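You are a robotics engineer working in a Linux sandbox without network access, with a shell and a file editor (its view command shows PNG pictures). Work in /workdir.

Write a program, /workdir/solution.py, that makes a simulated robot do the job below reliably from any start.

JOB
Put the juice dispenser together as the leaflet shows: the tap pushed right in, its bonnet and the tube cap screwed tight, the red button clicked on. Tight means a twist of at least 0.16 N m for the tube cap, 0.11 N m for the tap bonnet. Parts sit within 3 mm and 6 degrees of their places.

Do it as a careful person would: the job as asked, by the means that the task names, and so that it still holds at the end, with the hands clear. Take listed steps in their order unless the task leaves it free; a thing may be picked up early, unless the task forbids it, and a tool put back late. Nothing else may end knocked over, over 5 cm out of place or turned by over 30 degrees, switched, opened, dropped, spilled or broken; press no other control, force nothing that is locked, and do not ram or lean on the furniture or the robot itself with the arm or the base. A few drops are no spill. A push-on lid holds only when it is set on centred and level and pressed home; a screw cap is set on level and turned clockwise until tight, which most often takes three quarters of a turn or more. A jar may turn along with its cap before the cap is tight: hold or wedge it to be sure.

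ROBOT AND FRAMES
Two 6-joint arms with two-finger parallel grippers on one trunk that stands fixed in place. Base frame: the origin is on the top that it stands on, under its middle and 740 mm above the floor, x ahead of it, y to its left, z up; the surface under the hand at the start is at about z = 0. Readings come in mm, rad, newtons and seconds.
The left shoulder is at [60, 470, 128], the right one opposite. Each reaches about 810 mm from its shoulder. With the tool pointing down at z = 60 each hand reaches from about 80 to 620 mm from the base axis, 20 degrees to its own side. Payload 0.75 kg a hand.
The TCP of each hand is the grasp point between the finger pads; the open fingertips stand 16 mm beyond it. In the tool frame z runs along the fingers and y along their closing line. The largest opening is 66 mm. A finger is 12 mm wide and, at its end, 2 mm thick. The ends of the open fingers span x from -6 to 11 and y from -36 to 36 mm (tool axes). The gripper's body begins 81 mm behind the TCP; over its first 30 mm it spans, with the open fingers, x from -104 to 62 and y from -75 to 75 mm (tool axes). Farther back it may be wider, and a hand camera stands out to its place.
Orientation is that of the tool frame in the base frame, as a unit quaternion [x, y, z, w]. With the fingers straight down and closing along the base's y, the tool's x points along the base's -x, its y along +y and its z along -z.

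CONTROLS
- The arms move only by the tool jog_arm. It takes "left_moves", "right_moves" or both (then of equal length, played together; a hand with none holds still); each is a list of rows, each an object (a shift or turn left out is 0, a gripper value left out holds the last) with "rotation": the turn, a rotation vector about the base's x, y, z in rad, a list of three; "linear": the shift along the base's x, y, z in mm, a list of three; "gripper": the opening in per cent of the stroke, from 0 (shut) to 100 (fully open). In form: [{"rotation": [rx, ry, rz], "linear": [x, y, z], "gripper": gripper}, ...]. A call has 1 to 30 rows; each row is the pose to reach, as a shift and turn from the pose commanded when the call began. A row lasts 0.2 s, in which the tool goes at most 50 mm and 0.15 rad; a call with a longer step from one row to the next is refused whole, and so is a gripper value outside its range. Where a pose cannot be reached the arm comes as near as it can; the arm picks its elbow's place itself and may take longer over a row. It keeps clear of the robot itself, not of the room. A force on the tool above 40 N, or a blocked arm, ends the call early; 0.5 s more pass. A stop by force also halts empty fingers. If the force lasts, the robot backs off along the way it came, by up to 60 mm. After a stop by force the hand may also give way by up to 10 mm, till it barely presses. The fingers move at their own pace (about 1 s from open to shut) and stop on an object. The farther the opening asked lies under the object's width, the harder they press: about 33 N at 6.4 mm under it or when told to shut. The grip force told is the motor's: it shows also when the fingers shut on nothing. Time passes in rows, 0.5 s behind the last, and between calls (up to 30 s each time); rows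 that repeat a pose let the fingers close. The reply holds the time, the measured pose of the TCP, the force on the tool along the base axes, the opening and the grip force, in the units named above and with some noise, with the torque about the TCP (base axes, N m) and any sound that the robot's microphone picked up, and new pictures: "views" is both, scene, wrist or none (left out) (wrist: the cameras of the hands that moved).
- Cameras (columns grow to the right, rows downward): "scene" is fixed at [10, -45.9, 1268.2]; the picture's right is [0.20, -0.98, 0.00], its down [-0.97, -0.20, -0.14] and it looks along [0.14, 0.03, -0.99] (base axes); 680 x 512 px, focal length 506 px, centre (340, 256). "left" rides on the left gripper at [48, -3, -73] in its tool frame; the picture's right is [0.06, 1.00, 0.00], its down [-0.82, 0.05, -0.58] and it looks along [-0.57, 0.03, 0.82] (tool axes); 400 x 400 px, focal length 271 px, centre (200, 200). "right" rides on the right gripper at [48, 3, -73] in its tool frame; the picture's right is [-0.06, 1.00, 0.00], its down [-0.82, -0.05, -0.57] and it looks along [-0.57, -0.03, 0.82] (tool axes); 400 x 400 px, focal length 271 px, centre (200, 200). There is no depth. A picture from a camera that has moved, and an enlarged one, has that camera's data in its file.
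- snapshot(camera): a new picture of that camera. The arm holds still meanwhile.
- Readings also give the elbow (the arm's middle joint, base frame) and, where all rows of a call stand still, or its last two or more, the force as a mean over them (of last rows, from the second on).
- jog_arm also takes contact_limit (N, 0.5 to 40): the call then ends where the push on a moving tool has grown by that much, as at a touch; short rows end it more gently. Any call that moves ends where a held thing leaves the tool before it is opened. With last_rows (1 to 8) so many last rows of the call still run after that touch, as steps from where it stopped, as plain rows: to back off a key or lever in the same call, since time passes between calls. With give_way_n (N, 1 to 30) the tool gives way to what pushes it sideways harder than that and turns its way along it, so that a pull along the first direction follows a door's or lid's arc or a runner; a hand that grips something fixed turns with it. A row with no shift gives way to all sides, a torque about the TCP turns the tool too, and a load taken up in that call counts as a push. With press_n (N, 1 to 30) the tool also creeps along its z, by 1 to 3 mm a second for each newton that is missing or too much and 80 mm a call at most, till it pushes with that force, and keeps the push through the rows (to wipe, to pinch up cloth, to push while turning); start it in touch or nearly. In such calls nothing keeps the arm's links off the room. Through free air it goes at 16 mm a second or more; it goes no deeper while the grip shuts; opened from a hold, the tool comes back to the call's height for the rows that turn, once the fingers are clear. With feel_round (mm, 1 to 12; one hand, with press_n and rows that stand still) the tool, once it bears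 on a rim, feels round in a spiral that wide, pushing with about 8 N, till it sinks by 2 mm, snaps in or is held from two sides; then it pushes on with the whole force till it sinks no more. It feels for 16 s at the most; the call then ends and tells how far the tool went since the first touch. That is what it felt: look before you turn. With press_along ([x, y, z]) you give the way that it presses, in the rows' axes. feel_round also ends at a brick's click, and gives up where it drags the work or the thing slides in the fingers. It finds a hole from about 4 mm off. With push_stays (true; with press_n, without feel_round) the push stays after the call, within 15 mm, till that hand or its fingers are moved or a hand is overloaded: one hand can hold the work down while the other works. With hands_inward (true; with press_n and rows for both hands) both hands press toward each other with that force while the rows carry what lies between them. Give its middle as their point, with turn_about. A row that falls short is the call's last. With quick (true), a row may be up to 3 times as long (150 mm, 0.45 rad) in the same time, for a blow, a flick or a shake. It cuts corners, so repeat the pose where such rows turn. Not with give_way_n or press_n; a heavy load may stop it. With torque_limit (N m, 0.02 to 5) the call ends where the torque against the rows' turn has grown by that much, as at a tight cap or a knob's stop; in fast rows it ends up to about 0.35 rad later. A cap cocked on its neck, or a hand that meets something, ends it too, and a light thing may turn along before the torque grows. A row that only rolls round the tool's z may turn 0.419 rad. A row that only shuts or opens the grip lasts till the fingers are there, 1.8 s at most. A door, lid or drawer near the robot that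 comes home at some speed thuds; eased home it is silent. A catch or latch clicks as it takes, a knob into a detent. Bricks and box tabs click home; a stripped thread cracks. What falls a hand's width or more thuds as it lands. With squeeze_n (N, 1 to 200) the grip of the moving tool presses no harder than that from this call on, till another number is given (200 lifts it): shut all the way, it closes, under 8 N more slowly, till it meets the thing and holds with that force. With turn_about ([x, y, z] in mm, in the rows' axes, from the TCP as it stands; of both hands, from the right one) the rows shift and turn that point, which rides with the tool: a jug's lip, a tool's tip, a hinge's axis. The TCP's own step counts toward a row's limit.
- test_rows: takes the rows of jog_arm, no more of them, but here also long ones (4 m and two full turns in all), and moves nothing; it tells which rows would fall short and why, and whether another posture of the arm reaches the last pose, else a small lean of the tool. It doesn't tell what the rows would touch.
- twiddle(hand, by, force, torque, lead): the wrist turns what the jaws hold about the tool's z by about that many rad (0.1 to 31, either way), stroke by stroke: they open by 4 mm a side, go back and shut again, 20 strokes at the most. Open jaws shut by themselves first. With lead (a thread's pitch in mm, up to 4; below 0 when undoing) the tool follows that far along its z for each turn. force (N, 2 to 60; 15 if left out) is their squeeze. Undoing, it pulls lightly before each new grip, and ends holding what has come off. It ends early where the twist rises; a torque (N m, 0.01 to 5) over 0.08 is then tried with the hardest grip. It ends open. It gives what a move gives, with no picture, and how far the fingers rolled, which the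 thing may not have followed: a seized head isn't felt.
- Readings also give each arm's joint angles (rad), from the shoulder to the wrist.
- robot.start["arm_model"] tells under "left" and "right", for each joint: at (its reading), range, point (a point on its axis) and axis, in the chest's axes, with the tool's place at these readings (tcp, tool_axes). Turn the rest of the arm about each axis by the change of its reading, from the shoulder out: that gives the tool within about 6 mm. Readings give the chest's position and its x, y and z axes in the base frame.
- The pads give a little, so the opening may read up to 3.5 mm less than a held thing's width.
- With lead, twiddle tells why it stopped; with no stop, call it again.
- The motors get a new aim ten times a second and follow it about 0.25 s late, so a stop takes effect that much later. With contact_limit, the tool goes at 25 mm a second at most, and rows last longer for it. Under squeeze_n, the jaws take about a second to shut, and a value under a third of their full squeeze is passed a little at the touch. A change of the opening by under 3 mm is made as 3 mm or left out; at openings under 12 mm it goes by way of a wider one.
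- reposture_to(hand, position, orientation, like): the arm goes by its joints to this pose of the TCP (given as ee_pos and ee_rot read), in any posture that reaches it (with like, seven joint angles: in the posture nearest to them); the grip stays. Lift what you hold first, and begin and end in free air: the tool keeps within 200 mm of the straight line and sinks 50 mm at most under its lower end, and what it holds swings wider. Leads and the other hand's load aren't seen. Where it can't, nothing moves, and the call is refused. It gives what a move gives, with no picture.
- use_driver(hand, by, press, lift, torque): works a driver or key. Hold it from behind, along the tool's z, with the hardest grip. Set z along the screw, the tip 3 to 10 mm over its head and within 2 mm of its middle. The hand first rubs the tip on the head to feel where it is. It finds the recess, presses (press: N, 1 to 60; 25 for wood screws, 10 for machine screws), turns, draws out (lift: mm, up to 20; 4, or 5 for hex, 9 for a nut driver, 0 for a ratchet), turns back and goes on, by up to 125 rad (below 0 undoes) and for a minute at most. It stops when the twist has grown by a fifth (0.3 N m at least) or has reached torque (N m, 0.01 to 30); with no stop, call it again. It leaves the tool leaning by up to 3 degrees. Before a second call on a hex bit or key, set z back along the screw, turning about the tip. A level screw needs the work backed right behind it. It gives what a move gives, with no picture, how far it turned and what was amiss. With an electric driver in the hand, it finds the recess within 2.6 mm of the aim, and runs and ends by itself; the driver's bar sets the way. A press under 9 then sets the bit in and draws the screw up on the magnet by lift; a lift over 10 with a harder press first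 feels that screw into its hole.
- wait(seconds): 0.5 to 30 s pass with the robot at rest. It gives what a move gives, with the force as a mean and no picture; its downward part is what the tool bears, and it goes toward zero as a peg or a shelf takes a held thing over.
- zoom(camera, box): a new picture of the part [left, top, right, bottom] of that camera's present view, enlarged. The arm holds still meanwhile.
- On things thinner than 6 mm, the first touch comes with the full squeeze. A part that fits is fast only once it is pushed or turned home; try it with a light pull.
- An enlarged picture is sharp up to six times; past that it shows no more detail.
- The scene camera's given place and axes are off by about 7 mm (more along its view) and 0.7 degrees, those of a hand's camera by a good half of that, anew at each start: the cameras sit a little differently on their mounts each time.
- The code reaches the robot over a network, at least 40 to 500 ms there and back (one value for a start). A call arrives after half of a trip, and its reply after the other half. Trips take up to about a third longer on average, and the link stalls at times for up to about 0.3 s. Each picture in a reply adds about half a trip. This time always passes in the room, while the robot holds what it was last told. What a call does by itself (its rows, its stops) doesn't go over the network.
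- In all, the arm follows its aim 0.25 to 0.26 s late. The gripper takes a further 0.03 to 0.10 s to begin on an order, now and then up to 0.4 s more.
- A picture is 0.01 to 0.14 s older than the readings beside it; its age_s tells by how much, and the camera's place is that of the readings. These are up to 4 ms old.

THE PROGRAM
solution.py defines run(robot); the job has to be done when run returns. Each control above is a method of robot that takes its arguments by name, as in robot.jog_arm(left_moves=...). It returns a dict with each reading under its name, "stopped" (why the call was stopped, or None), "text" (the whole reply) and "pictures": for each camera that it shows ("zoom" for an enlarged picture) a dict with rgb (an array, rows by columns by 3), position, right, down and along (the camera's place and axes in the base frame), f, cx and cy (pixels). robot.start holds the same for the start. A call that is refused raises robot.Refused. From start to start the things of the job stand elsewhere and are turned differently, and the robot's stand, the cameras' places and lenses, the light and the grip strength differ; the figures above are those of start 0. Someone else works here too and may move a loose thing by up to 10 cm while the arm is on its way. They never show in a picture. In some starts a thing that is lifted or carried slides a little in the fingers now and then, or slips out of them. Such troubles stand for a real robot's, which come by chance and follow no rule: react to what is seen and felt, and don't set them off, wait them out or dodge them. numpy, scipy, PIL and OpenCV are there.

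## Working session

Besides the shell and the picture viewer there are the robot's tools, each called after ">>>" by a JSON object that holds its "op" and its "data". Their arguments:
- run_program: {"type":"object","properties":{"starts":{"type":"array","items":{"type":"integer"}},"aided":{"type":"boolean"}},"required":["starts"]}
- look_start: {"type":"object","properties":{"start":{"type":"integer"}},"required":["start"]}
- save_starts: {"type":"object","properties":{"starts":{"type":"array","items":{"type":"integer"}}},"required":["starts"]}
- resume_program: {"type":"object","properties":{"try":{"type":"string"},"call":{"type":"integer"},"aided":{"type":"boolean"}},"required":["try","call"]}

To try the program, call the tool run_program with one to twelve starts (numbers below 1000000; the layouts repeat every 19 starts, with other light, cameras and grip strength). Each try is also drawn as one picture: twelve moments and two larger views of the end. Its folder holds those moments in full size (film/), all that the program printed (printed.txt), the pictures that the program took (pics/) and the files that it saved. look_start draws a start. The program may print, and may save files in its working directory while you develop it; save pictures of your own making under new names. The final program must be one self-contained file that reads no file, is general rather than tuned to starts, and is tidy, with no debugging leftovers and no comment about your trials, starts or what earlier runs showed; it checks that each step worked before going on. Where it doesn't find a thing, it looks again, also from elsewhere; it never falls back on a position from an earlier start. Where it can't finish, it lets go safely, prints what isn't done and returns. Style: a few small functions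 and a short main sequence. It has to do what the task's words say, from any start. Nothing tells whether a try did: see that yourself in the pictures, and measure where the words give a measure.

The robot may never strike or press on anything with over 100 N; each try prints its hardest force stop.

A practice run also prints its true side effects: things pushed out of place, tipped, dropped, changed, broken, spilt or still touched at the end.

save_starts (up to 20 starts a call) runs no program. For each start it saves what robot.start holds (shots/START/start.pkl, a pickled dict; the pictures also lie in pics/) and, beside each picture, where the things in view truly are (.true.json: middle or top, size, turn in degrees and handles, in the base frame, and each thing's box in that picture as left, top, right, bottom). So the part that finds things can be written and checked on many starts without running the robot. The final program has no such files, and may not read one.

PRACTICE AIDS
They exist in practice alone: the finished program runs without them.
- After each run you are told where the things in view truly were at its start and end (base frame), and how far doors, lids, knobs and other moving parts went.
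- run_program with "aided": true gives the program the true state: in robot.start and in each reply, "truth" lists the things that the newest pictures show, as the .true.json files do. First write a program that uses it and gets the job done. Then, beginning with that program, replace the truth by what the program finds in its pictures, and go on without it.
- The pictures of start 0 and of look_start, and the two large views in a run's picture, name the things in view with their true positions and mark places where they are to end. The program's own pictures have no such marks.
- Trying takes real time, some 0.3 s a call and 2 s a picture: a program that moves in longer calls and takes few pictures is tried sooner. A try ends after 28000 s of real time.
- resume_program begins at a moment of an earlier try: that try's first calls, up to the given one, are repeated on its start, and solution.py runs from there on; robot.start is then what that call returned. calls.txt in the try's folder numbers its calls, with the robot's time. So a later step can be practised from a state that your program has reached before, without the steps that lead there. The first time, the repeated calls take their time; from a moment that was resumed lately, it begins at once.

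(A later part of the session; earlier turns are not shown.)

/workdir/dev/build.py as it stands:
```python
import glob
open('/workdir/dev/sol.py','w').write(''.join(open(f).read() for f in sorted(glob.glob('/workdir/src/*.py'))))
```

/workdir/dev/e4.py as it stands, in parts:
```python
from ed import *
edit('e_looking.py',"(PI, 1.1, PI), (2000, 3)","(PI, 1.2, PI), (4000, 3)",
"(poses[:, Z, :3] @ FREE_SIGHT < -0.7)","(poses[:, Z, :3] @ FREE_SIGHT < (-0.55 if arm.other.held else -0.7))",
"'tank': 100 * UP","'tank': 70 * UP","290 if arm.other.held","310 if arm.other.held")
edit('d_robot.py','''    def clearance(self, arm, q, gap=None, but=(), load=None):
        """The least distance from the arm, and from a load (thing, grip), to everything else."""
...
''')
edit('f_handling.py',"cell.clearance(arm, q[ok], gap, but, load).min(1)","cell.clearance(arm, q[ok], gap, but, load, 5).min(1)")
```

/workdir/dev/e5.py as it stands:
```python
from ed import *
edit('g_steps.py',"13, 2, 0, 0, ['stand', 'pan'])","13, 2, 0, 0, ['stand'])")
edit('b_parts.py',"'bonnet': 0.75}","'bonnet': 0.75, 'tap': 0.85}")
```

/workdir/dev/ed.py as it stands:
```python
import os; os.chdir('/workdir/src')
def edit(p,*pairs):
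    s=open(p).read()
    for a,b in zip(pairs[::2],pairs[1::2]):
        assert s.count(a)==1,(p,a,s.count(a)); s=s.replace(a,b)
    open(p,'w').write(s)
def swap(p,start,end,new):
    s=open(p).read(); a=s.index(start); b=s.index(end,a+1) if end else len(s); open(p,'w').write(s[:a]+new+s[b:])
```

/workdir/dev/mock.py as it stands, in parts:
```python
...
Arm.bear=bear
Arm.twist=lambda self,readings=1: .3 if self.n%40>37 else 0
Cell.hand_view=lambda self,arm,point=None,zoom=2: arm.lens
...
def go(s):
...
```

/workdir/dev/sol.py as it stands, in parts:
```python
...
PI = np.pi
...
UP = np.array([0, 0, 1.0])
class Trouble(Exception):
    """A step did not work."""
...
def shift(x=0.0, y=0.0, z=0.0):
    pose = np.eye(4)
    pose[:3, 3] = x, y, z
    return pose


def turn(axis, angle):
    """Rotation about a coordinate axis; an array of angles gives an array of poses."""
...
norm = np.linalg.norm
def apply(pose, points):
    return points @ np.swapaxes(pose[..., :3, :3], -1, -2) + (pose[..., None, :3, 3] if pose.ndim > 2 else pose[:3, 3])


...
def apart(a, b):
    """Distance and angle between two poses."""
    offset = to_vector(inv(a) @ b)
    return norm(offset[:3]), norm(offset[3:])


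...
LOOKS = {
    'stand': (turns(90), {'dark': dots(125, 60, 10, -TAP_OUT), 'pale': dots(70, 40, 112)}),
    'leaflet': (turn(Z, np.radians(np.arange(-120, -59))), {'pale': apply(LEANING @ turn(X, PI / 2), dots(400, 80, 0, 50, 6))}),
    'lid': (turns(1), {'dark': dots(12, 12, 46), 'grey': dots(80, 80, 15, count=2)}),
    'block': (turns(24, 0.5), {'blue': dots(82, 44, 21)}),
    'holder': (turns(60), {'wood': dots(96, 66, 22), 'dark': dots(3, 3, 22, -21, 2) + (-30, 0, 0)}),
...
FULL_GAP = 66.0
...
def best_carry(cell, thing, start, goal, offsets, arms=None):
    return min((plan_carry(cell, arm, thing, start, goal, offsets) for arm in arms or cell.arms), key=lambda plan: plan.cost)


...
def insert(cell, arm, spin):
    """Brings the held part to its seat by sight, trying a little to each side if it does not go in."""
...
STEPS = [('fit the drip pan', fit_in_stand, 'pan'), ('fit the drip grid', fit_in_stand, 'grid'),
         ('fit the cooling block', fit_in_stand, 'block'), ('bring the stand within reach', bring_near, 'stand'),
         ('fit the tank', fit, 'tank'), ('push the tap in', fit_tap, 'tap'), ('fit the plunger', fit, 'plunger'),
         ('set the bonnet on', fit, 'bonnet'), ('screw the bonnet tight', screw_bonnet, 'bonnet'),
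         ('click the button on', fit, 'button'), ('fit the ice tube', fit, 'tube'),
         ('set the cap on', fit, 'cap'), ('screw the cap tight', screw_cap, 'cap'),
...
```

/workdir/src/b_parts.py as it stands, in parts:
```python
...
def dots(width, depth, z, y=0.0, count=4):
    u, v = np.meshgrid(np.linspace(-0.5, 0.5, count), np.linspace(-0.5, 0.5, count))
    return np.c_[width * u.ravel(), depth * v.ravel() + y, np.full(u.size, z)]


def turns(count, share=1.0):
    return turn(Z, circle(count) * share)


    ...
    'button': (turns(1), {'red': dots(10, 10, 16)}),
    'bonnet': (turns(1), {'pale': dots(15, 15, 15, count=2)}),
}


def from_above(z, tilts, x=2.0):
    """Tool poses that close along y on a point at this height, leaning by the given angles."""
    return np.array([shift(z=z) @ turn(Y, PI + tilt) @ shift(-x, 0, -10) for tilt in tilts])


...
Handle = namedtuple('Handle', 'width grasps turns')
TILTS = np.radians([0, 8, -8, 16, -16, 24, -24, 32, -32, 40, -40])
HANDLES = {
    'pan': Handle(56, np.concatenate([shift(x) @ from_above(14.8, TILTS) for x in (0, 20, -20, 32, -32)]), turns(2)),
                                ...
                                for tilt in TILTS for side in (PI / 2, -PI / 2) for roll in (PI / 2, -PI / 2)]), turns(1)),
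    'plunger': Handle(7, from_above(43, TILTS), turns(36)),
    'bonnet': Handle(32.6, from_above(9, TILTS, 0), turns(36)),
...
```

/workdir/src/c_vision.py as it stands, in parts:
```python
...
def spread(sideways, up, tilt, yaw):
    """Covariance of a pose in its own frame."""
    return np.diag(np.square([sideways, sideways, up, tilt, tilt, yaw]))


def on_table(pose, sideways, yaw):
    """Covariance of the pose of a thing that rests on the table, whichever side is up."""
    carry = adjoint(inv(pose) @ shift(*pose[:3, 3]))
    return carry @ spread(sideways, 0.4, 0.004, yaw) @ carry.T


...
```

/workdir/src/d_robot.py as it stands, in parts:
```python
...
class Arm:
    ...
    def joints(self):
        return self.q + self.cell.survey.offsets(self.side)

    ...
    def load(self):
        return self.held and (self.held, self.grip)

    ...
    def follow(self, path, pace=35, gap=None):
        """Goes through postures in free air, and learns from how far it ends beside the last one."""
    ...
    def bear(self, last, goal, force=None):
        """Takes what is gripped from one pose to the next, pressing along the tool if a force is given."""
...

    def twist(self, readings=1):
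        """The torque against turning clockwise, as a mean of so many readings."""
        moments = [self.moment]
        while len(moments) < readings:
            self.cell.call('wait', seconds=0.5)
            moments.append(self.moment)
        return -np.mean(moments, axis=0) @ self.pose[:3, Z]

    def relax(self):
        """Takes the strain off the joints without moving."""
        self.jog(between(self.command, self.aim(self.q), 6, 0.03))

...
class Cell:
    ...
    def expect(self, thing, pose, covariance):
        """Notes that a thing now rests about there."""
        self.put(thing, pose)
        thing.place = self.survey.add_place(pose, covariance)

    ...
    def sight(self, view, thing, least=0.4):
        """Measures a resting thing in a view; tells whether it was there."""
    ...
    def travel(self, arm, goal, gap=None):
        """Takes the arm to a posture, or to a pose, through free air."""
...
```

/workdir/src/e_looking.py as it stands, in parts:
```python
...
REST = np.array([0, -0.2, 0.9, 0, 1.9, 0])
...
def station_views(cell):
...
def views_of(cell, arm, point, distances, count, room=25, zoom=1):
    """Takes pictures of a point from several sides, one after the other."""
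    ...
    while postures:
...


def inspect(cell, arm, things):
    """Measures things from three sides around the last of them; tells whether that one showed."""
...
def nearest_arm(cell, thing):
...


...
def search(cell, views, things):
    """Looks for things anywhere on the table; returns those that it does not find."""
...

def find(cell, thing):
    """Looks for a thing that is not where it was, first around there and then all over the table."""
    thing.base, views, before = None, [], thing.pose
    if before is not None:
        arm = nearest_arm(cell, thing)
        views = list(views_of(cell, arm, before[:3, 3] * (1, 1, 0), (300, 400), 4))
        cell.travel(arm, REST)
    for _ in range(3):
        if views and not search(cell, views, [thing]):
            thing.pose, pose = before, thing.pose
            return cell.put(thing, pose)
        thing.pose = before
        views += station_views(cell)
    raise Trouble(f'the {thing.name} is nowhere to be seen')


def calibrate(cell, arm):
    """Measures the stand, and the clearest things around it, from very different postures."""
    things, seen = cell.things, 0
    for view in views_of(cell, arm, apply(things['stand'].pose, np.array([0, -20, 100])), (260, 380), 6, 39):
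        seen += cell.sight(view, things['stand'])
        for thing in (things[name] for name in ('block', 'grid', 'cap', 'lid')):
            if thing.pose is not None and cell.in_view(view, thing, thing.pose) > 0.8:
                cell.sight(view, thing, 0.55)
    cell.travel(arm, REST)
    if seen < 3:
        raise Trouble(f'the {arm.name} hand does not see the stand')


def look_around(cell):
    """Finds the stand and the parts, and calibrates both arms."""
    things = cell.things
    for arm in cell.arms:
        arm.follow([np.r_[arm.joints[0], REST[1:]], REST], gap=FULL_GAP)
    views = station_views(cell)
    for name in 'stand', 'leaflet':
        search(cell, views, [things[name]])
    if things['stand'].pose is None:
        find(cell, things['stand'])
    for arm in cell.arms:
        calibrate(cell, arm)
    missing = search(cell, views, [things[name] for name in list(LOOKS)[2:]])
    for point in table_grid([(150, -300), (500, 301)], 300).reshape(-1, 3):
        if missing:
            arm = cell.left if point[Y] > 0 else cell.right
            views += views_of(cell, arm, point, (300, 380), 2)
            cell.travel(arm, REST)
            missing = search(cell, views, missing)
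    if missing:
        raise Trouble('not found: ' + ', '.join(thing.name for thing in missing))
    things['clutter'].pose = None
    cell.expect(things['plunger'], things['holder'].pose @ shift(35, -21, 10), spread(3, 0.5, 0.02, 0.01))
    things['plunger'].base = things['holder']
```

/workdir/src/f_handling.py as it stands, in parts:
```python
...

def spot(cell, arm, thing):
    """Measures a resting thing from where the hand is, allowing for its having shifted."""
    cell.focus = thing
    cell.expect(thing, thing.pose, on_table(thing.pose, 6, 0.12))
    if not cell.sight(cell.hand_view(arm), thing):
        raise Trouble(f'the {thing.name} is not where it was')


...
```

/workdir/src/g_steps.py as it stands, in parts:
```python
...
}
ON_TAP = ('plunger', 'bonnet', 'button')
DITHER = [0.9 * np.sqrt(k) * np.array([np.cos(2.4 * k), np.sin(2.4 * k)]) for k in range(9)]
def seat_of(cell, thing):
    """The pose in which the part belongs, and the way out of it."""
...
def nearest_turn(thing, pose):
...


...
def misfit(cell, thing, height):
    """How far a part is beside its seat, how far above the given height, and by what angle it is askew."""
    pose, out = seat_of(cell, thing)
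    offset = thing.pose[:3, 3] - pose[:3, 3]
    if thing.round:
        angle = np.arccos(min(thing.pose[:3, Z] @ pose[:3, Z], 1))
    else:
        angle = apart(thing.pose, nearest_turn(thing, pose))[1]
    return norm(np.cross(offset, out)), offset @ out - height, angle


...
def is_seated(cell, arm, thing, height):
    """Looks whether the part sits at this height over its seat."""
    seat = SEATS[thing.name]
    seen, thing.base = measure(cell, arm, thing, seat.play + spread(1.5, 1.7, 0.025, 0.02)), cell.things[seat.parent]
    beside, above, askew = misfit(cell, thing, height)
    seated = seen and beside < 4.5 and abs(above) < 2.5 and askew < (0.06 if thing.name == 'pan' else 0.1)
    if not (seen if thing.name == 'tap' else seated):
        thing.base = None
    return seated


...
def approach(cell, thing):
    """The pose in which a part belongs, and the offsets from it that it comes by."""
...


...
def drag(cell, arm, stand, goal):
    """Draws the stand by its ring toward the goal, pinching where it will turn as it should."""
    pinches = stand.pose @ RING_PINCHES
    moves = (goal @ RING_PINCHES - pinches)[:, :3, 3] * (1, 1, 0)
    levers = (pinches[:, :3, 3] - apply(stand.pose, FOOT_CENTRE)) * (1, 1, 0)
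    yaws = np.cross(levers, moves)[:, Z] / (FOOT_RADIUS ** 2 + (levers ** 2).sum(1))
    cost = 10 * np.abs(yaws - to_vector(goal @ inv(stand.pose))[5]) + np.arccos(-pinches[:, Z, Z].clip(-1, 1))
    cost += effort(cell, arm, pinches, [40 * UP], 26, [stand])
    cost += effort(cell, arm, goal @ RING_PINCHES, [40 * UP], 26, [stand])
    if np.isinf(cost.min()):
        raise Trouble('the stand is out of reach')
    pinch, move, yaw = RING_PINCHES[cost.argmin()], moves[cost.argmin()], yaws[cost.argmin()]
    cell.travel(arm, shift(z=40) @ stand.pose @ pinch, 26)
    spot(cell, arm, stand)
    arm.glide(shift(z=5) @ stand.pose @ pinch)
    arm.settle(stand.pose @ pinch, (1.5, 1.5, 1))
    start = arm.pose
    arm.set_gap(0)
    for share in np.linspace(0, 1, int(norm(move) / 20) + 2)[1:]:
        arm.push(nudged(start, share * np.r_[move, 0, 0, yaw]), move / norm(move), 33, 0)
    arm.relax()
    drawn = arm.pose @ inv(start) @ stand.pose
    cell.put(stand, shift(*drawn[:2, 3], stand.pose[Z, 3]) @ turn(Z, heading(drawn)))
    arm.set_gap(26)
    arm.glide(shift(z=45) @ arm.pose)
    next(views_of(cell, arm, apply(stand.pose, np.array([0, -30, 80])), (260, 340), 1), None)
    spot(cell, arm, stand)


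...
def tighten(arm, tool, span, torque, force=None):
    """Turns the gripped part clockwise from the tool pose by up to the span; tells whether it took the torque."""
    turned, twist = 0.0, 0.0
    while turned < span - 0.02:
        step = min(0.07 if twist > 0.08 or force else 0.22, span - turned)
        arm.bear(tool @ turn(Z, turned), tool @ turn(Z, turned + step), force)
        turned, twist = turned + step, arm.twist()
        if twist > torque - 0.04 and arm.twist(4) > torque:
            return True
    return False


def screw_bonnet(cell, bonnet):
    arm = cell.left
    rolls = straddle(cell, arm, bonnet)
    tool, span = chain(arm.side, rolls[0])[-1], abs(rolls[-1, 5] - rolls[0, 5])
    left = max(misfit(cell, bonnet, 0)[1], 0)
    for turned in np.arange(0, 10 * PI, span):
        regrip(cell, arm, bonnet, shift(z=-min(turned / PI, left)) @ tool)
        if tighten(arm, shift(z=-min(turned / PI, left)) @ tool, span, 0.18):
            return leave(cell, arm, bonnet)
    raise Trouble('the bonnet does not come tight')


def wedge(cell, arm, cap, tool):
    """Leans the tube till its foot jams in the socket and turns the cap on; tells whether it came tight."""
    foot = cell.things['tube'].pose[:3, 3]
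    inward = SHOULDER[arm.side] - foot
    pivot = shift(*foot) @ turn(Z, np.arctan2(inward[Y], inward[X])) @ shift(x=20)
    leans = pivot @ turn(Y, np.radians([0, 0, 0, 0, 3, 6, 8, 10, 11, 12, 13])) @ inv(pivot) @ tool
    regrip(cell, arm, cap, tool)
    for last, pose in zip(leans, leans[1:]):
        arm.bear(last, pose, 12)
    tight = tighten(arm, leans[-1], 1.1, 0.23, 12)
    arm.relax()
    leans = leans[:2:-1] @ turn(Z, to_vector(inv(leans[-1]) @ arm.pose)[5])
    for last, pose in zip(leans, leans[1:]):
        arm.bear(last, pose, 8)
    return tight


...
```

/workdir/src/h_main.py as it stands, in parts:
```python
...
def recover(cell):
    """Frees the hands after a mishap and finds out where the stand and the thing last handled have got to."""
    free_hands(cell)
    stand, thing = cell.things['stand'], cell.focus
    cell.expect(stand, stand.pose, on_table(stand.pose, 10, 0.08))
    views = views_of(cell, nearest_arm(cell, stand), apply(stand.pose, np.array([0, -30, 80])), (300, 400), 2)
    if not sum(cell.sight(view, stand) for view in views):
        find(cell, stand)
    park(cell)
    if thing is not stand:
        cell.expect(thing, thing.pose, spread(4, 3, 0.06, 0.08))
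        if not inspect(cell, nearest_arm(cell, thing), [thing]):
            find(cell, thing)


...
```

```bash
cd /workdir/dev; cat > e1.py <<'EOF'
from ed import *
edit('f_handling.py',
'''def spot(cell, arm, thing):
    """Measures a resting thing from where the hand is, allowing for its having shifted."""
    cell.focus = thing
    cell.expect(thing, thing.pose, on_table(thing.pose, 6, 0.12))
''','''def spot(cell, arm, thing, yaw=0.12):
    """Measures a resting thing from where the hand is, allowing for its having shifted and turned."""
    cell.focus = thing
    cell.expect(thing, thing.pose, on_table(thing.pose, 50 * yaw, yaw))
''')
edit('g_steps.py',
"""(260, 340), 1), None)
    spot(cell, arm, stand)
""","""(260, 340), 1), None)
    spot(cell, arm, stand, 0.2)
""",
'''    """How far a part is beside its seat, how far above the given height, and by what angle it is askew."""
    pose, out = seat_of(cell, thing)
    offset = thing.pose[:3, 3] - pose[:3, 3]
    if thing.round:
        angle = np.arccos(min(thing.pose[:3, Z] @ pose[:3, Z], 1))
    else:
        angle = apart(thing.pose, nearest_turn(thing, pose))[1]
    return norm(np.cross(offset, out)), offset @ out - height, angle
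''','''    """How far a part is beside its seat and above the given height, and by what angles it is tilted and askew."""
    pose, out = seat_of(cell, thing)
    offset, tilt = thing.pose[:3, 3] - pose[:3, 3], np.arccos(min(thing.pose[:3, Z] @ pose[:3, Z], 1))
    askew = tilt if thing.round else apart(thing.pose, nearest_turn(thing, pose))[1]
    return norm(np.cross(offset, out)), offset @ out - height, tilt, askew
''',
"""    beside, above, askew = misfit(cell, thing, height)
    seated = seen and beside < 4.5 and abs(above) < 2.5 and askew < (0.06 if thing.name == 'pan' else 0.1)
""","""    seated = seen and (np.abs(misfit(cell, thing, height)) < (4.5, 2.5, LEVEL.get(thing.name, 0.1), 0.1)).all()
""",
"ON_TAP = (","LEVEL = {'tank': 0.03, 'pan': 0.06, 'lid': 0.04}\nON_TAP = (")
edit('h_main.py',"on_table(stand.pose, 10, 0.08)","on_table(stand.pose, 10, 0.2)")
swap('e_looking.py','def calibrate(','    missing = search(cell, views, [things[name] for name in list(LOOKS)[2:]])',
'''def calibrate(cell, arm):
    """Measures the stand from very different postures; tells whether it stayed in its place."""
    stand = cell.things['stand']
    views = views_of(cell, arm, apply(stand.pose, np.array([0, -20, 100])), (260, 380), 6, 39)
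    seen = [cell.sight(view, stand) for view in views]
    cell.travel(arm, REST)
    return sum(seen) >= 4 and any(seen[-2:])


def look_around(cell):
    """Finds the stand and the parts, and calibrates both arms."""
    things = cell.things
    for arm in cell.arms:
        arm.follow([np.r_[arm.joints[0], REST[1:]], REST], gap=FULL_GAP)
    views = station_views(cell)
    for name in 'stand', 'leaflet':
        search(cell, views, [things[name]])
    for _ in range(3):
        if things['stand'].pose is not None and all(calibrate(cell, arm) for arm in cell.arms):
            break
        find(cell, things['stand'])
    else:
        raise Trouble('the stand does not show clearly')
''')
EOF
python3 e1.py; cd /workdir/dev; python3 build.py; grep -h -A1 "misfit" ../runs/07[5-8]*/log.txt ../runs/068*/log.txt | grep -v "^--" | paste - - | awk '{$1=$1};1' | sed 's/\[ /[/g' | awk -F'TRUTH' '{split($2,a," "); sub(/.*in seat/,"",$2); print a[1], $1, $2}' | sort | awk '$1=="lid"||$1=="tank"||$1=="cap"||$1=="tube"||$1=="button"'
```

```text
button misfit [1.2 1.8 0.8]   [-1.4 -1.2 1.7 0. 0. 5. ]
button misfit [1.7 0.6 1. ]   [-1.1 -2. 1.7 -0. -0. -121. ]
button misfit [1.7 0.7 0.6]   [-1.3 -2.2 1.7 0. 0. 16. ]
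button misfit [2.1 -0. 0.5]   [-1.2 -2.1 1.7 0. 0. -77. ]
button misfit [2.1 0.3 1.5]   [1.3 -2. 1.7 0. 0. 82. ]
button misfit [2.2 1. 1.5]   [-1.3 -2.2 1.7 0. 0. 129. ]
cap misfit [0.1 -1.7 1.6]   [-0. 0. 6. 0. 0. -40.]
cap misfit [0.2 -0.5 0.9]   [0. 0. 6. 0. 0. -87.]
cap misfit [0.2 -0.8 0.4]   [-0. 0. 6. 0. 0. -34.]
cap misfit [0.2 -1.2 1.8]   [0. -0. 6. -0. -0. -109.]
cap misfit [0.3 -0.4 1.5]   [0. 0. 0. 0. 0. -55.]
cap misfit [0.3 -0.9 1.8]   [0. 0. 0. 0. 0. -36.]
cap misfit [0.4 -0.8 1.4]   [0. 0. 0. 0. 0. 39.]
cap misfit [0.4 -1.2 1.1]   [-0. 0. 0. -0. -0. -104.]
cap misfit [0.4 -1.3 0.8]   [0. 0. 6. 0. 0. 40.]
cap misfit [0.5 -1.4 1.2]   [0. 0. 6. 0. 0. -60.]
cap misfit [1.8 -0.6 5.1]   [0. -0. 6. -0. -0. -109.]
cap misfit [4.5 -1.5 2.4]   [8.7 -17.4 -3. 0. 0. -89. ]
lid misfit [1.2 -0.1 0.2]   [0.8 -0.3 1. 0. 0. 59. ]
lid misfit [2.1 0.6 0.2]   [0.2 -0.3 1. -0. -0. -147. ]
lid misfit [2.4 1. 0.3]   [0.3 -1.3 1. 0. 0. 21. ]
tank misfit [0.3 -0.5 0.6]   [0.8 -1. 0. 0. 0. -2. ]
tank misfit [0.6 -0.4 0.5]   [-0.2 -0.9 0. 0. 0. 0. ]
tank misfit [0.6 1.7 2.2]   [0.7 2.1 3. 0. 0. -25. ]
tank misfit [1.1 -0.5 1.8]   [-0.4 -2. 0. 0. 0. -1. ]
tank misfit [1.2 -1.2 2.6]   [0.6 -0. 0. 0. 0. 2. ]
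tank misfit [1.3 -0.4 1.6]   [-1. 0. 0. 0. 0. 1.]
tank misfit [1.3 0.2 1.1]   [-1. -1. 0. 0. 0. 0.]
tank misfit [1.5 0.8 0.8]   [1.5 -0. 0. 0. 0. -1. ]
tank misfit [2. -0.1 0.5]   [1.8 1.1 0. 0. 0. 0. ]
tank misfit [2. 0.3 2.2]   [0.5 0.1 6. 0. 0. -3. ]
tank misfit [2.2 -0.1 0.5]   [-0.6 -1.9 0. 0. 0. 1. ]
tank misfit [2.2 -0.2 1.1]   [1.4 1. 0. 0. 0. 0. ]
tank misfit [2.2 0.3 1. ]   [0.4 -0.9 0. 0. 0. -1. ]
tube misfit [0.2 0.9 0.3]   [1.2 0.8 0. 0. 0. -4. ]
tube misfit [0.3 -0.4 0.3]   [0.2 -0.3 0. 0. 0. 45. ]
tube misfit [1. -0.3 0.3]   [-0.2 -0.3 0. 0. 0. -69. ]
tube misfit [1.6 -0.7 0.4]   [0.2 -0.3 0. 0. 0. -61. ]
tube misfit [2.2 0.1 0.9]   [0.4 0.7 0. 0. 0. 72. ]
tube misfit [3.3 -0.3 0.4]   [-0.6 -0.3 0. 0. 0. -25. ]
```

```bash
cd /workdir/dev; for r in 078_start82 077_start80 068_start9; do echo == $r;  ./lg $r "=== STEP 12" "=== STEP 13" all | awk '/> tighten/{p=1} p{print} /< tighten/{p=0}' | sed 's/jog_ l//; s/ t[0-9]* / /' | cut -c1-90 | tail -22; done; echo BONNET; ./lg 078_start82 "=== STEP 8" "=== STEP 9" all | awk '/> tighten/{p=1} p{print} /< tighten/{p=0}' | sed 's/.*\(jog_\|wait\).*M \[.*, \(.*\)\] gap.*/\1 \2/; s/jog_ //' | tr '\n' ' '
```

```text
== 078_start82
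 . #1062  3 [237.1 85. 264.4] F [-2. 3. 8.] M [-0.2, 0.01, 0.26] gap 46.9 lead 4 
 . #1063 wait l 0 [237.1 85. 264.4] F [-1. 4. 7.] M [-0.23, -0.03, 0.22] gap 46.9 lead 4 {
 . #1063 wait r 0 [352. -468. 491.3] F [1. 1. -4.] M [-0.02, -0.12, -0.01] gap 66.0 lead 1
 . #1064 wait l 0 [237.1 85. 264.4] F [-1. 3. 9.] M [-0.22, 0.01, 0.17] gap 46.9 lead 4 {'
 . #1064 wait r 0 [352. -468. 491.3] F [0. 0. -4.] M [-0.03, -0.13, -0.02] gap 66.0 lead 1
 . #1065 wait l 0 [237.1 85. 264.4] F [-0. 3. 8.] M [-0.2, 0.0, 0.14] gap 46.9 lead 4 {'se
 . #1065 wait r 0 [352. -468. 491.3] F [1. 1. -4.] M [-0.02, -0.15, -0.02] gap 66.0 lead 1
 . #1066  3 [237.2 85.1 264.4] F [-1. 3. 8.] M [-0.28, 0.03, 0.26] gap 46.6 lead 4 
 . #1067 wait l 0 [237.2 85.1 264.4] F [-1. 4. 7.] M [-0.22, 0.1, 0.21] gap 46.6 lead 5 {'
 . #1067 wait r 0 [351.9 -468. 491.3] F [0. 1. -4.] M [-0.01, -0.15, -0.03] gap 66.0 lead 
 . #1068 wait l 0 [237.3 85.1 264.4] F [-1. 4. 8.] M [-0.21, 0.02, 0.15] gap 46.6 lead 5 {
 . #1068 wait r 0 [351.9 -468. 491.3] F [0. 1. -3.] M [-0.01, -0.13, -0.01] gap 66.0 lead 
 . #1069 wait l 0 [237.3 85.1 264.4] F [-1. 3. 8.] M [-0.18, 0.0, 0.15] gap 46.6 lead 5 {'
 . #1069 wait r 0 [351.9 -468. 491.3] F [1. -0. -4.] M [-0.04, -0.18, -0.04] gap 66.0 lead
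 . #1070  3 [237.5 85.1 264.6] F [2. -1. 10.] M [0.04, 0.07, 0.32] gap 46.6 lead 5 
 . #1071 wait l 0 [237.5 85.1 264.6] F [2. -1. 12.] M [0.01, 0.03, 0.3] gap 46.6 lead 6 {'
 . #1071 wait r 0 [352. -468. 491.5] F [1. 1. -4.] M [0.01, -0.11, -0.03] gap 66.0 lead 11
 . #1072 wait l 0 [237.5 85.1 264.6] F [2. -1. 12.] M [0.06, 0.05, 0.18] gap 46.6 lead 6 {
 . #1072 wait r 0 [352. -468. 491.5] F [1. -0. -3.] M [-0.01, -0.15, -0.02] gap 66.0 lead 
 . #1073 wait l 0 [237.5 85.1 264.6] F [1. -0. 11.] M [0.02, 0.07, 0.18] gap 46.6 lead 6 {
 . #1073 wait r 0 [352. -468. 491.5] F [-0. 0. -3.] M [-0.08, -0.11, -0.07] gap 66.0 lead 
-< tighten True
== 077_start80
 . #1130 wait l 0 [233.6 82.7 267.2] F [1. 1. 8.] M [0.03, -0.23, 0.25] gap 47.2 lead 7 {'
 . #1130 wait r 0 [353.8 -468.8 493.6] F [2. -0. -3.] M [-0.04, -0.15, -0.02] gap 66.0 lea
 . #1131 wait l 0 [233.6 82.7 267.2] F [0. 1. 8.] M [0.01, -0.23, 0.16] gap 47.2 lead 7 {'
 . #1131 wait r 0 [353.8 -468.8 493.6] F [0. 0. -3.] M [-0.05, -0.16, -0.03] gap 66.0 lead
 . #1132 wait l 0 [233.6 82.7 267.2] F [1. 2. 7.] M [0.0, -0.24, 0.07] gap 47.2 lead 7 {'s
 . #1132 wait r 0 [353.8 -468.8 493.6] F [1. 2. -3.] M [-0.06, -0.16, -0.01] gap 66.0 lead
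 . #1133  3 [233.7 82.7 267.2] F [2. 3. 8.] M [0.1, -0.17, 0.14] gap 47.2 lead 7 
 . #1134  3 [233.8 82.7 267.1] F [-1. 6. 8.] M [0.02, -0.12, 0.29] gap 47.2 lead 7 
 . #1135 wait l 0 [233.8 82.7 267.1] F [-0. 7. 8.] M [0.02, -0.1, 0.21] gap 47.2 lead 7 {'
 . #1135 wait r 0 [353.8 -468.8 493.6] F [2. 0. -2.] M [-0.04, -0.16, -0.04] gap 66.0 lead
 . #1136 wait l 0 [233.8 82.7 267.1] F [-0. 5. 9.] M [-0.01, -0.08, 0.19] gap 47.2 lead 7 
 . #1136 wait r 0 [353.8 -468.8 493.6] F [0. 1. -3.] M [-0.06, -0.15, 0.0] gap 66.0 lead 1
 . #1137 wait l 0 [233.8 82.7 267.1] F [-1. 6. 8.] M [0.01, -0.12, 0.18] gap 47.2 lead 7 {
 . #1137 wait r 0 [353.8 -468.8 493.6] F [2. 2. -3.] M [-0.04, -0.16, -0.04] gap 66.0 lead
 . #1138  3 [234. 82.6 267.1] F [-1. 7. 10.] M [0.19, -0.05, 0.46] gap 47.2 lead 7 
 . #1139 wait l 0 [234. 82.6 267.1] F [-1. 6. 9.] M [0.26, -0.04, 0.34] gap 47.2 lead 7 {'
 . #1139 wait r 0 [353.8 -468.8 493.6] F [2. 1. -1.] M [-0.03, -0.12, -0.06] gap 66.0 lead
 . #1140 wait l 0 [234. 82.6 267.1] F [0. 6. 11.] M [0.22, -0.04, 0.3] gap 47.2 lead 7 {'s
 . #1140 wait r 0 [353.8 -468.8 493.6] F [1. 1. -1.] M [-0.01, -0.11, -0.01] gap 66.0 lead
 . #1141 wait l 0 [234. 82.5 267.1] F [1. 4. 11.] M [0.26, -0.07, 0.26] gap 47.2 lead 7 {'
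 . #1141 wait r 0 [353.8 -468.8 493.6] F [3. 1. -0.] M [-0.06, -0.15, -0.01] gap 66.0 lead
-< tighten True
== 068_start9
 . #1050  3 [234.3 81.3 265.7] F [1. -2. 9.] M [-0.36, -0.09, 0.27] gap 47.5 
 . #1051 wait l 0 [234.3 81.4 265.7] F [2. -1. 8.] M [-0.32, -0.07, 0.24] gap 47.5 {'secon
 . #1051 wait r 0 [354.9 -472.3 499.4] F [1. 0. -3.] M [-0.02, -0.04, -0.04] gap 66.0 {'se
 . #1052 wait l 0 [234.3 81.4 265.7] F [1. -2. 9.] M [-0.32, -0.08, 0.17] gap 47.5 {'secon
 . #1052 wait r 0 [354.9 -472.3 499.4] F [2. 0. -2.] M [0.03, -0.03, -0.03] gap 66.0 {'sec
 . #1053 wait l 0 [234.3 81.5 265.7] F [2. -2. 9.] M [-0.27, -0.05, 0.14] gap 47.5 {'secon
 . #1053 wait r 0 [354.9 -472.3 499.4] F [1. 1. -1.] M [-0.02, -0.01, -0.02] gap 66.0 {'se
 . #1054  3 [234.5 81.6 265.7] F [-0. 1. 8.] M [-0.23, -0.06, 0.29] gap 47.5 
 . #1055 wait l 0 [234.5 81.6 265.7] F [0. 2. 7.] M [-0.27, -0.03, 0.24] gap 47.5 {'second
 . #1055 wait r 0 [354.9 -472.3 499.5] F [0. 2. -1.] M [-0.01, -0.02, -0.06] gap 66.0 {'se
 . #1056 wait l 0 [234.5 81.6 265.7] F [0. 1. 8.] M [-0.24, -0.07, 0.17] gap 47.5 {'second
 . #1056 wait r 0 [354.9 -472.3 499.5] F [2. 1. -0.] M [-0.02, -0.05, -0.04] gap 66.0 {'se
 . #1057 wait l 0 [234.4 81.6 265.7] F [-0. 1. 9.] M [-0.25, -0.06, 0.18] gap 47.5 {'secon
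 . #1057 wait r 0 [354.9 -472.3 499.5] F [1. 1. -2.] M [-0.01, -0.03, -0.06] gap 66.0 {'se
 . #1058  3 [234.7 81.7 265.7] F [1. -1. 9.] M [-0.13, 0.09, 0.29] gap 47.5 
 . #1059 wait l 0 [234.7 81.7 265.7] F [0. -1. 9.] M [-0.13, 0.12, 0.26] gap 47.5 {'second
 . #1059 wait r 0 [354.9 -472.3 499.5] F [1. 1. -2.] M [0.01, -0.02, -0.01] gap 66.0 {'sec
 . #1060 wait l 0 [234.6 81.7 265.7] F [2. -1. 9.] M [-0.14, 0.1, 0.22] gap 47.5 {'seconds
 . #1060 wait r 0 [354.9 -472.3 499.5] F [1. 0. -1.] M [-0.02, -0.03, -0.03] gap 66.0 {'se
 . #1061 wait l 0 [234.6 81.7 265.7] F [1. -1. 10.] M [-0.14, 0.05, 0.17] gap 47.5 {'secon
 . #1061 wait r 0 [354.9 -472.3 499.5] F [1. 1. -1.] M [-0.01, -0.05, -0.05] gap 66.0 {'se
-< tighten True
BONNET
> tighten left #573 t1132 0.02 -0.01 0.08 -0.01 0.04 0.04 0.03 0.0 0.07 < tighten False > tighten left #589 t1158 0.05 0.08 0.05 0.06 0.03 0.05 0.02 0.03 0.05 < tighten False > tighten left #602 t1181 0.05 0.04 0.02 0.05 0.01 0.03 0.04 0.04 0.01 < tighten False > tighten left #619 t1208 0.04 0.0 0.03 0.04 0.05 0.02 0.0 0.03 0.06 < tighten False > tighten left #634 t1233 0.07 0.06 0.05 0.05 0.05 0.03 0.03 0.05 0.05 < tighten False > tighten left #649 t1258 0.05 0.02 0.04 0.04 0.04 0.04 0.03 0.04 0.04 < tighten False > tighten left #664 t1283 0.0 0.03 0.02 0.06 0.04 0.04 0.02 0.06 0.05 < tighten False > tighten left #680 t1309 0.04 0.02 -0.02 0.08 0.01 0.04 0.06 0.05 -0.02 < tighten False > tighten left #695 t1334 0.01 0.04 0.02 0.06 0.03 0.03 -0.01 0.02 0.03 < tighten False > tighten left #708 t1356 0.06 0.07 0.01 0.07 0.03 0.07 0.0 0.06 0.05 < tighten False > tighten left #723 t1381 0.1 0.13 0.12 0.16 wait 0.2 wait -0.05 wait 0.16 wait -0.04 wait 0.18 wait -0.07 0.21 wait 0.2 wait -0.05 wait 0.16 wait -0.06 wait 0.19 wait -0.05 < tighten True 
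```

```bash
cd /workdir/runs; ls 078_start82 | head -40; ls 078_start82/film 078_start82/pics | head -30; cat 078_start82/printed.txt | tail; grep -l "in seat \[ 0.5  0.1  6. " */log.txt; python3 -c "
import sys;sys.path.insert(0,'/workdir/dev')
import pickle,dbg
c,n,t=pickle.load(open('078_start82/ck14.pkl','rb'))
for k in 'cap','bonnet','button','tap','plunger': print(t[k])
"
```

```text
calls.txt
ck0.pkl
ck1.pkl
ck10.pkl
ck11.pkl
ck12.pkl
ck13.pkl
ck14.pkl
ck15.pkl
ck2.pkl
ck3.pkl
ck4.pkl
ck5.pkl
ck6.pkl
ck7.pkl
ck8.pkl
ck9.pkl
film
film.png
fit
log.txt
pics
printed.txt
solution.py
078_start82/film:
00_0s.png
01_48s.png
02_127s.png
03_201s.png
04_311s.png
05_500s.png
06_782s.png
07_1021s.png
08_1257s.png
09_1468s.png
10_1813s.png
11_2229s.png

078_start82/pics:
000_left.json
000_left.png
000_right.json
000_right.png
000_scene.json
000_scene.png
005_left.json
005_left.png
008_left.json
008_left.png
010_left.json
010_left.png
013_left.json
013_left.png
015_left.json
077_start88/log.txt
{'name': 'tube cap', 'centre': [245.0, 57.0, 255.0], 'size': [49.0, 49.0, 16.0], 'yaw': -7.0, 'tilt': 0, 'foot_top_z': [247.0, 263.0]}
{'name': 'tap bonnet', 'centre': [122.0, 66.0, 174.0], 'size': [33.0, 33.0, 16.0], 'yaw': -66.0, 'tilt': 2, 'foot_top_z': [165.0, 183.0]}
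{'name': 'tap button', 'centre': [121.0, 67.0, 196.0], 'size': [22.0, 22.0, 16.0], 'yaw': 36.0, 'tilt': 2, 'foot_top_z': [187.0, 204.0]}
{'name': 'tap body', 'centre': [145.0, 64.0, 150.0], 'size': [25.0, 68.0, 56.0], 'yaw': -94.0, 'tilt': 2, 'foot_top_z': [121.0, 179.0]}
{'name': 'valve plunger', 'centre': [122.0, 67.0, 173.0], 'size': [12.0, 12.0, 50.0], 'yaw': 146.0, 'tilt': 2, 'foot_top_z': [148.0, 198.0]}
```

```bash
cd /workdir/runs; for f in 06[78]*/log.txt 07*/log.txt; do awk -v f=$f '/=== STEP 8/{p=1} /=== STEP 9/{p=0} p&&/> tighten/{q=1} p&&/< tighten/{q=0} p&&q&&/jog_ l/{s=$0; sub(/.*M \[/,"",s); sub(/\].*/,"",s); split(s,a,", "); v[n++]=a[3]} END{if(n>30){m=0;for(i=0;i<n-12;i++)m+=v[i]; m/=n-12; d=0; for(i=0;i<n-12;i++)d+=(v[i]-m)^2; printf "%s n=%d mean %.3f sd %.3f last:",f,n,m,sqrt(d/(n-12)); for(i=n-12;i<n;i++)printf " %s",v[i]; print ""}}' $f; done; cd ../dev; ./lg 077_start88 "=== STEP 4" "=== STEP 5" | tail -12
```

```text
068_start9/log.txt n=85 mean 0.041 sd 0.020 last: 0.05 0.03 0.0 0.05 0.08 0.02 0.04 0.07 0.07 0.07 0.18 0.22
070_start58/log.txt n=88 mean 0.035 sd 0.021 last: 0.05 0.05 0.03 0.04 0.06 0.04 0.07 0.05 0.08 0.13 0.22 0.19
075_start81/log.txt n=97 mean 0.036 sd 0.025 last: 0.04 0.04 0.07 0.02 0.03 0.0 0.03 0.01 0.14 0.15 0.19 0.23
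075_start87/log.txt n=91 mean 0.033 sd 0.022 last: 0.01 0.03 0.06 0.04 0.04 0.08 0.02 0.01 0.1 0.12 0.17 0.19
077_start80/log.txt n=97 mean 0.031 sd 0.023 last: 0.04 0.05 0.05 0.05 0.01 0.01 0.12 0.13 0.14 0.12 0.15 0.2
078_start78/log.txt n=94 mean 0.034 sd 0.022 last: 0.02 0.0 -0.01 0.01 0.04 0.03 0.05 0.1 0.11 0.1 0.17 0.23
078_start82/log.txt n=95 mean 0.036 sd 0.022 last: 0.01 0.07 0.03 0.07 0.0 0.06 0.05 0.1 0.13 0.12 0.16 0.21
< is_seated False
> recover #829 t1350
XXXX recover raised: x ['recover']
> recover #829 t1350
XXXX recover raised: x ['recover']
> recover #829 t1350
XXXX recover raised: x ['recover']
> recover #829 t1350
XXXX recover raised: x ['recover']
> let_go #829 t1350
CHECKPOINT ck15 call 836
END #836 t1366
```

```bash
cd /workdir/dev; grep -h "fit .* plunger\|fit .* tube " ../runs/078_start82/log.txt | cut -c1-60 | head -20; python3 - <<'EOF'
import glob,pickle,cv2,numpy as np
fs=sorted(glob.glob('/workdir/runs/078_start82/fit/p*_plunger.pkl'))[:3]+sorted(glob.glob('/workdir/runs/078_start82/fit/p*_tube.pkl'))[:3]
ims=[cv2.resize(pickle.load(open(f,'rb'))['rgb'],(400,400))[...,::-1] for f in fs]
cv2.imwrite('/workdir/pics/a.png',np.vstack([np.hstack(ims[:3]),np.hstack(ims[3:])]))
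EOF
```

```text
=== STEP 6 fit the plunger #432 t879 real 828
  fit 104 rest ok r plunger score 0.53 n 69 sur 0.3 moved [ 
  fit 105 rest ok r plunger score 0.57 n 75 sur 0.4 moved [ 
  fit 106 held ok r plunger score 0.68 n 17 sur 1.2 moved [ 
  fit 107 held ok r plunger score 0.54 n 26 sur 0.4 moved [ 
  fit 109 held ok r plunger score 0.45 n 27 sur 0.2 moved [-
  fit 112 rest ok r plunger score 0.62 n 45 sur 0.8 moved [ 
  fit 114 rest ok r plunger score 0.55 n 51 sur 1.9 moved [-
  fit 116 rest ok r plunger score 0.54 n 47 sur 0.4 moved [-
  fit 122 rest ok r plunger score 0.57 n 62 sur 0.7 moved [-
  fit 125 rest ok r plunger score 0.58 n 66 sur 0.3 moved [-
  fit 133 rest ok l plunger score 0.70 n 49 sur 0.8 moved [-
  fit 136 rest ok l plunger score 0.70 n 53 sur 0.9 moved [-
  fit 149 rest FAIL r plunger score 0.40 n 57 sur 1.9 moved 
  fit 152 rest FAIL r plunger score 0.36 n 60 sur 2.4 moved 
  fit 155 rest ok r plunger score 0.76 n 60 sur 0.7 moved [ 
=== STEP 10 fit the ice tube #824 t1563 real 1681
  fit 162 rest ok r tube score 0.70 n 92 sur 0.4 moved [ 0.9
  fit 163 rest ok r tube score 0.65 n 102 sur 0.7 moved [-0.
  fit 164 held ok r tube score 0.69 n 92 sur 0.5 moved [-0.6
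```

View /workdir/pics/a.png

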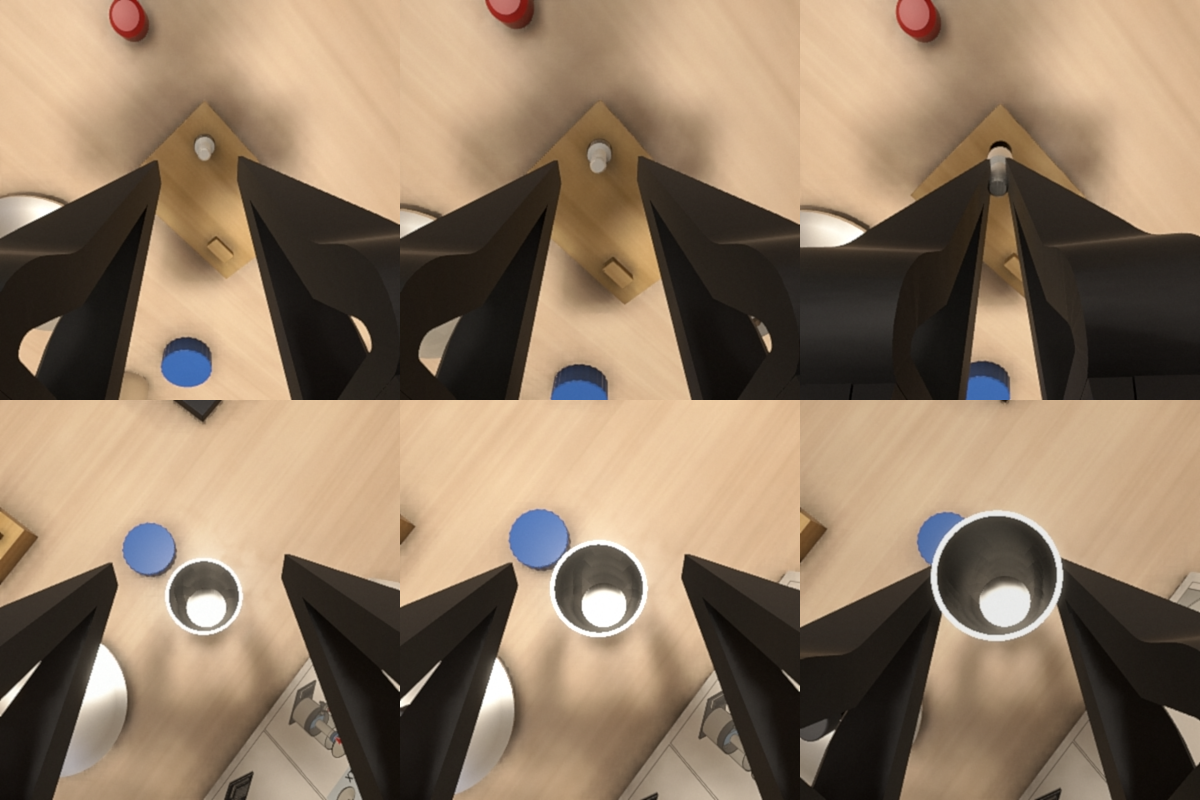

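```bash
cd /workdir/dev; cat > e1.py <<'EOF'
from ed import *
swap('d_robot.py','    def twist(','    def relax(','''    def twist(self):
        """The torque against turning clockwise."""
        return -self.moment @ self.pose[:3, Z]

''')
swap('g_steps.py','    turned, twist = 0.0, 0.0','def screw_bonnet(','''    turned, twists = 0.0, [0, 0]
    while turned < span - 0.02:
        step = min(0.07 if twists[-1] > 0.08 or force else 0.22, span - turned)
        arm.bear(tool @ turn(Z, turned), tool @ turn(Z, turned + step), force)
        turned += step
        twists.append(arm.twist())
        if np.mean(twists[-3:]) > torque or twists[-1] > torque + 0.08:
            return True
    return False


''')
edit('g_steps.py',"span, 0.18):","span, 0.175):","1.1, 0.23, 12)","1.1, 0.235, 12)")
edit('b_parts.py',
"""    'bonnet': (turns(1), {'pale': dots(15, 15, 15, count=2)}),
""","""    'bonnet': (turns(1), {'pale': dots(15, 15, 15, count=2)}),
    'plunger': (np.concatenate([turns(36) @ shift(-25, 0, z) @ turn(Y, PI / 2) for z in (6.1, 28.1)]),
                {'grey': np.outer([5, 12, 19, 35], UP)}),
""",
"Handle(7, from_above(43, TILTS), turns(36))","Handle(7, np.r_[from_above(43, TILTS), from_above(43, SLANTS) @ shift(z=-2)], turns(36))",
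"TILTS = np.radians([0, 8, -8, 16, -16, 24, -24, 32, -32, 40, -40])\n","TILTS, SLANTS = np.radians([0, 8, -8, 16, -16, 24, -24, 32, -32, 40, -40]), np.radians([55, -55, 70, -70])\n")
edit('e_looking.py',
"list(LOOKS)[2:]]","list(LOOKS)[2:-1]]",
"""    cell.expect(things['plunger'], things['holder'].pose @ shift(35, -21, 10), spread(3, 0.5, 0.02, 0.01))
    things['plunger'].base = things['holder']
""","""    expect_in_holder(cell, things['plunger'])
""",
'''def find(cell, thing):
    """Looks for a thing that is not where it was, first around there and then all over the table."""
''','''def expect_in_holder(cell, plunger):
    plunger.base = cell.things['holder']
    cell.expect(plunger, plunger.base.pose @ shift(35, -21, 10), spread(3, 0.5, 0.02, 0.01))


def find(cell, thing):
    """Looks for a thing that is not where it was, first around there and then all over the table."""
    if thing.name == 'plunger':
        find(cell, cell.things['holder'])
        expect_in_holder(cell, thing)
        if inspect(cell, nearest_arm(cell, thing), [thing]):
            return
''')
EOF
python3 e1.py; cd /workdir/dev; python3 build.py; sed -i 's/Arm.twist=lambda self,readings=1:/Arm.twist=lambda self:/; s/self.n%40>37/self.n%40>35/' mock.py
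cat > t27.py <<'EOF'
import mock
from mock import *
# fallen plunger: can it be brought to the tap?
for s in map(int,sys.argv[1:]):
    steps=sol.STEPS[:]; mock.STEPS=steps[:6]; c=go(s); T=c.things; rg=np.random.default_rng(s)
    for k in range(8):
        z=rg.choice([6.1,28.1]); p=T['holder'].pose@shift(35,-21)@(shift(-15,8) if z>10 else shift(50,-30)); 
        T['plunger'].pose=p@turn(Z,k*PI/4)@shift(-25,0,z)@turn(Y,PI/2); T['plunger'].base=None
        t=time.time(); pl=best_carry(c,T['plunger'],T['plunger'].pose,*approach(c,T['plunger']),[c.right])
        print(z,'dir %4.0f'%np.degrees(np.arctan2(*T['plunger'].pose[1::-1,2])),'cost %.1f'%pl.cost,'tilt %.0f'%np.degrees(np.arccos(-pl.grasp[2,2])),'tool z',(T['plunger'].pose@pl.grasp)[:3,2],'y',(T['plunger'].pose@pl.grasp)[:3,1],'%.1fs'%(time.time()-t))
EOF
export OMP_NUM_THREADS=1; python3 t27.py 1 > /tmp/o1 & python3 t27.py 2; wait; cat /tmp/o1
```

```text
2 13s d d pan:l lean 32 q6 -74 sl 0.43 rm 10 | grid:l lean 32 q6 109 sl 0.42 rm 9 | block:l lean 0 q6 -17 sl 0.63 rm 22 | | tank:l lean 0 eye (17,-51) (50,-35) (25,-19) q6 -8 sl 0.27 rm 39 | tap:r lean 0 eye (1,30) (-49,-5) (-25,43) q6 -51 sl 0.59 rm 35 |
28.1 dir  -94 cost 5.7 tilt 70 tool z [ 0.   0.3 -0.9] y [ 1.  -0.1  0. ] 0.4s
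6.1 dir  -49 cost 1.8 tilt 70 tool z [-0.2  0.3 -0.9] y [0.8 0.7 0. ] 0.6s
6.1 dir   -4 cost 2.1 tilt 70 tool z [-0.3  0.3 -0.9] y [0.1 0.9 0.3] 0.4s
6.1 dir   41 cost 4.5 tilt 70 tool z [-0.7  0.2 -0.7] y [-0.5  0.6  0.6] 0.3s
6.1 dir   86 cost 4.0 tilt 70 tool z [ 0.6 -0.4 -0.7] y [-0.8  0.1 -0.6] 0.3s
28.1 dir  131 cost 5.4 tilt 70 tool z [ 0.2 -0.3 -0.9] y [-0.8 -0.7  0. ] 0.3s
6.1 dir  176 cost 1.8 tilt 70 tool z [ 0.3 -0.  -0.9] y [-0.1 -1.   0. ] 0.4s
6.1 dir -139 cost 2.2 tilt 70 tool z [ 0.5 -0.  -0.9] y [ 0.6 -0.7  0.3] 0.4s
1 43s pan:r lean 0 ->(140,-160) grid:l lean 0 ->(240,360) d d d pan:r lean 32 q6 -8 sl 0.18 rm 10 | grid:l lean 16 ->(480,40) grid:l lean 32 q6 -10 sl 0.19 rm 9 | block:l lean 8 q6 -31 sl 0.43 rm 22 | | tank:l lean 16 eye (15,-50) (-49,-40) (-12,-13) q6 140 sl 0.45 rm 55 | tap:r lean 16 ->(100,-80) tap:l lean 8 eye (18,-37) (-42,-49) (-27,-5) q6 -73 sl 0.30 rm 24 |
6.1 dir  -90 cost 3.1 tilt 70 tool z [-0.3  0.3 -0.9] y [ 0.9  0.  -0.3] 0.5s
28.1 dir  -45 cost 6.4 tilt 70 tool z [-0.2  0.2 -0.9] y [0.7 0.7 0. ] 0.5s
28.1 dir    0 cost 6.3 tilt 70 tool z [-0.3  0.  -0.9] y [0. 1. 0.] 0.4s
28.1 dir   45 cost 6.3 tilt 70 tool z [-0.2 -0.2 -0.9] y [-0.7  0.7  0. ] 0.4s
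6.1 dir   90 cost 6.6 tilt 55 tool z [ 0.5 -0.6 -0.6] y [-0.8  0.  -0.6] 0.7s
6.1 dir  135 cost 4.3 tilt 70 tool z [ 0.1 -0.4 -0.9] y [-0.7 -0.7  0.2] 0.6s
28.1 dir  180 cost 6.9 tilt 70 tool z [ 0.3 -0.  -0.9] y [-0. -1.  0.] 0.5s
28.1 dir -135 cost 7.5 tilt 70 tool z [ 0.2  0.2 -0.9] y [ 0.7 -0.7  0. ] 0.3s
```

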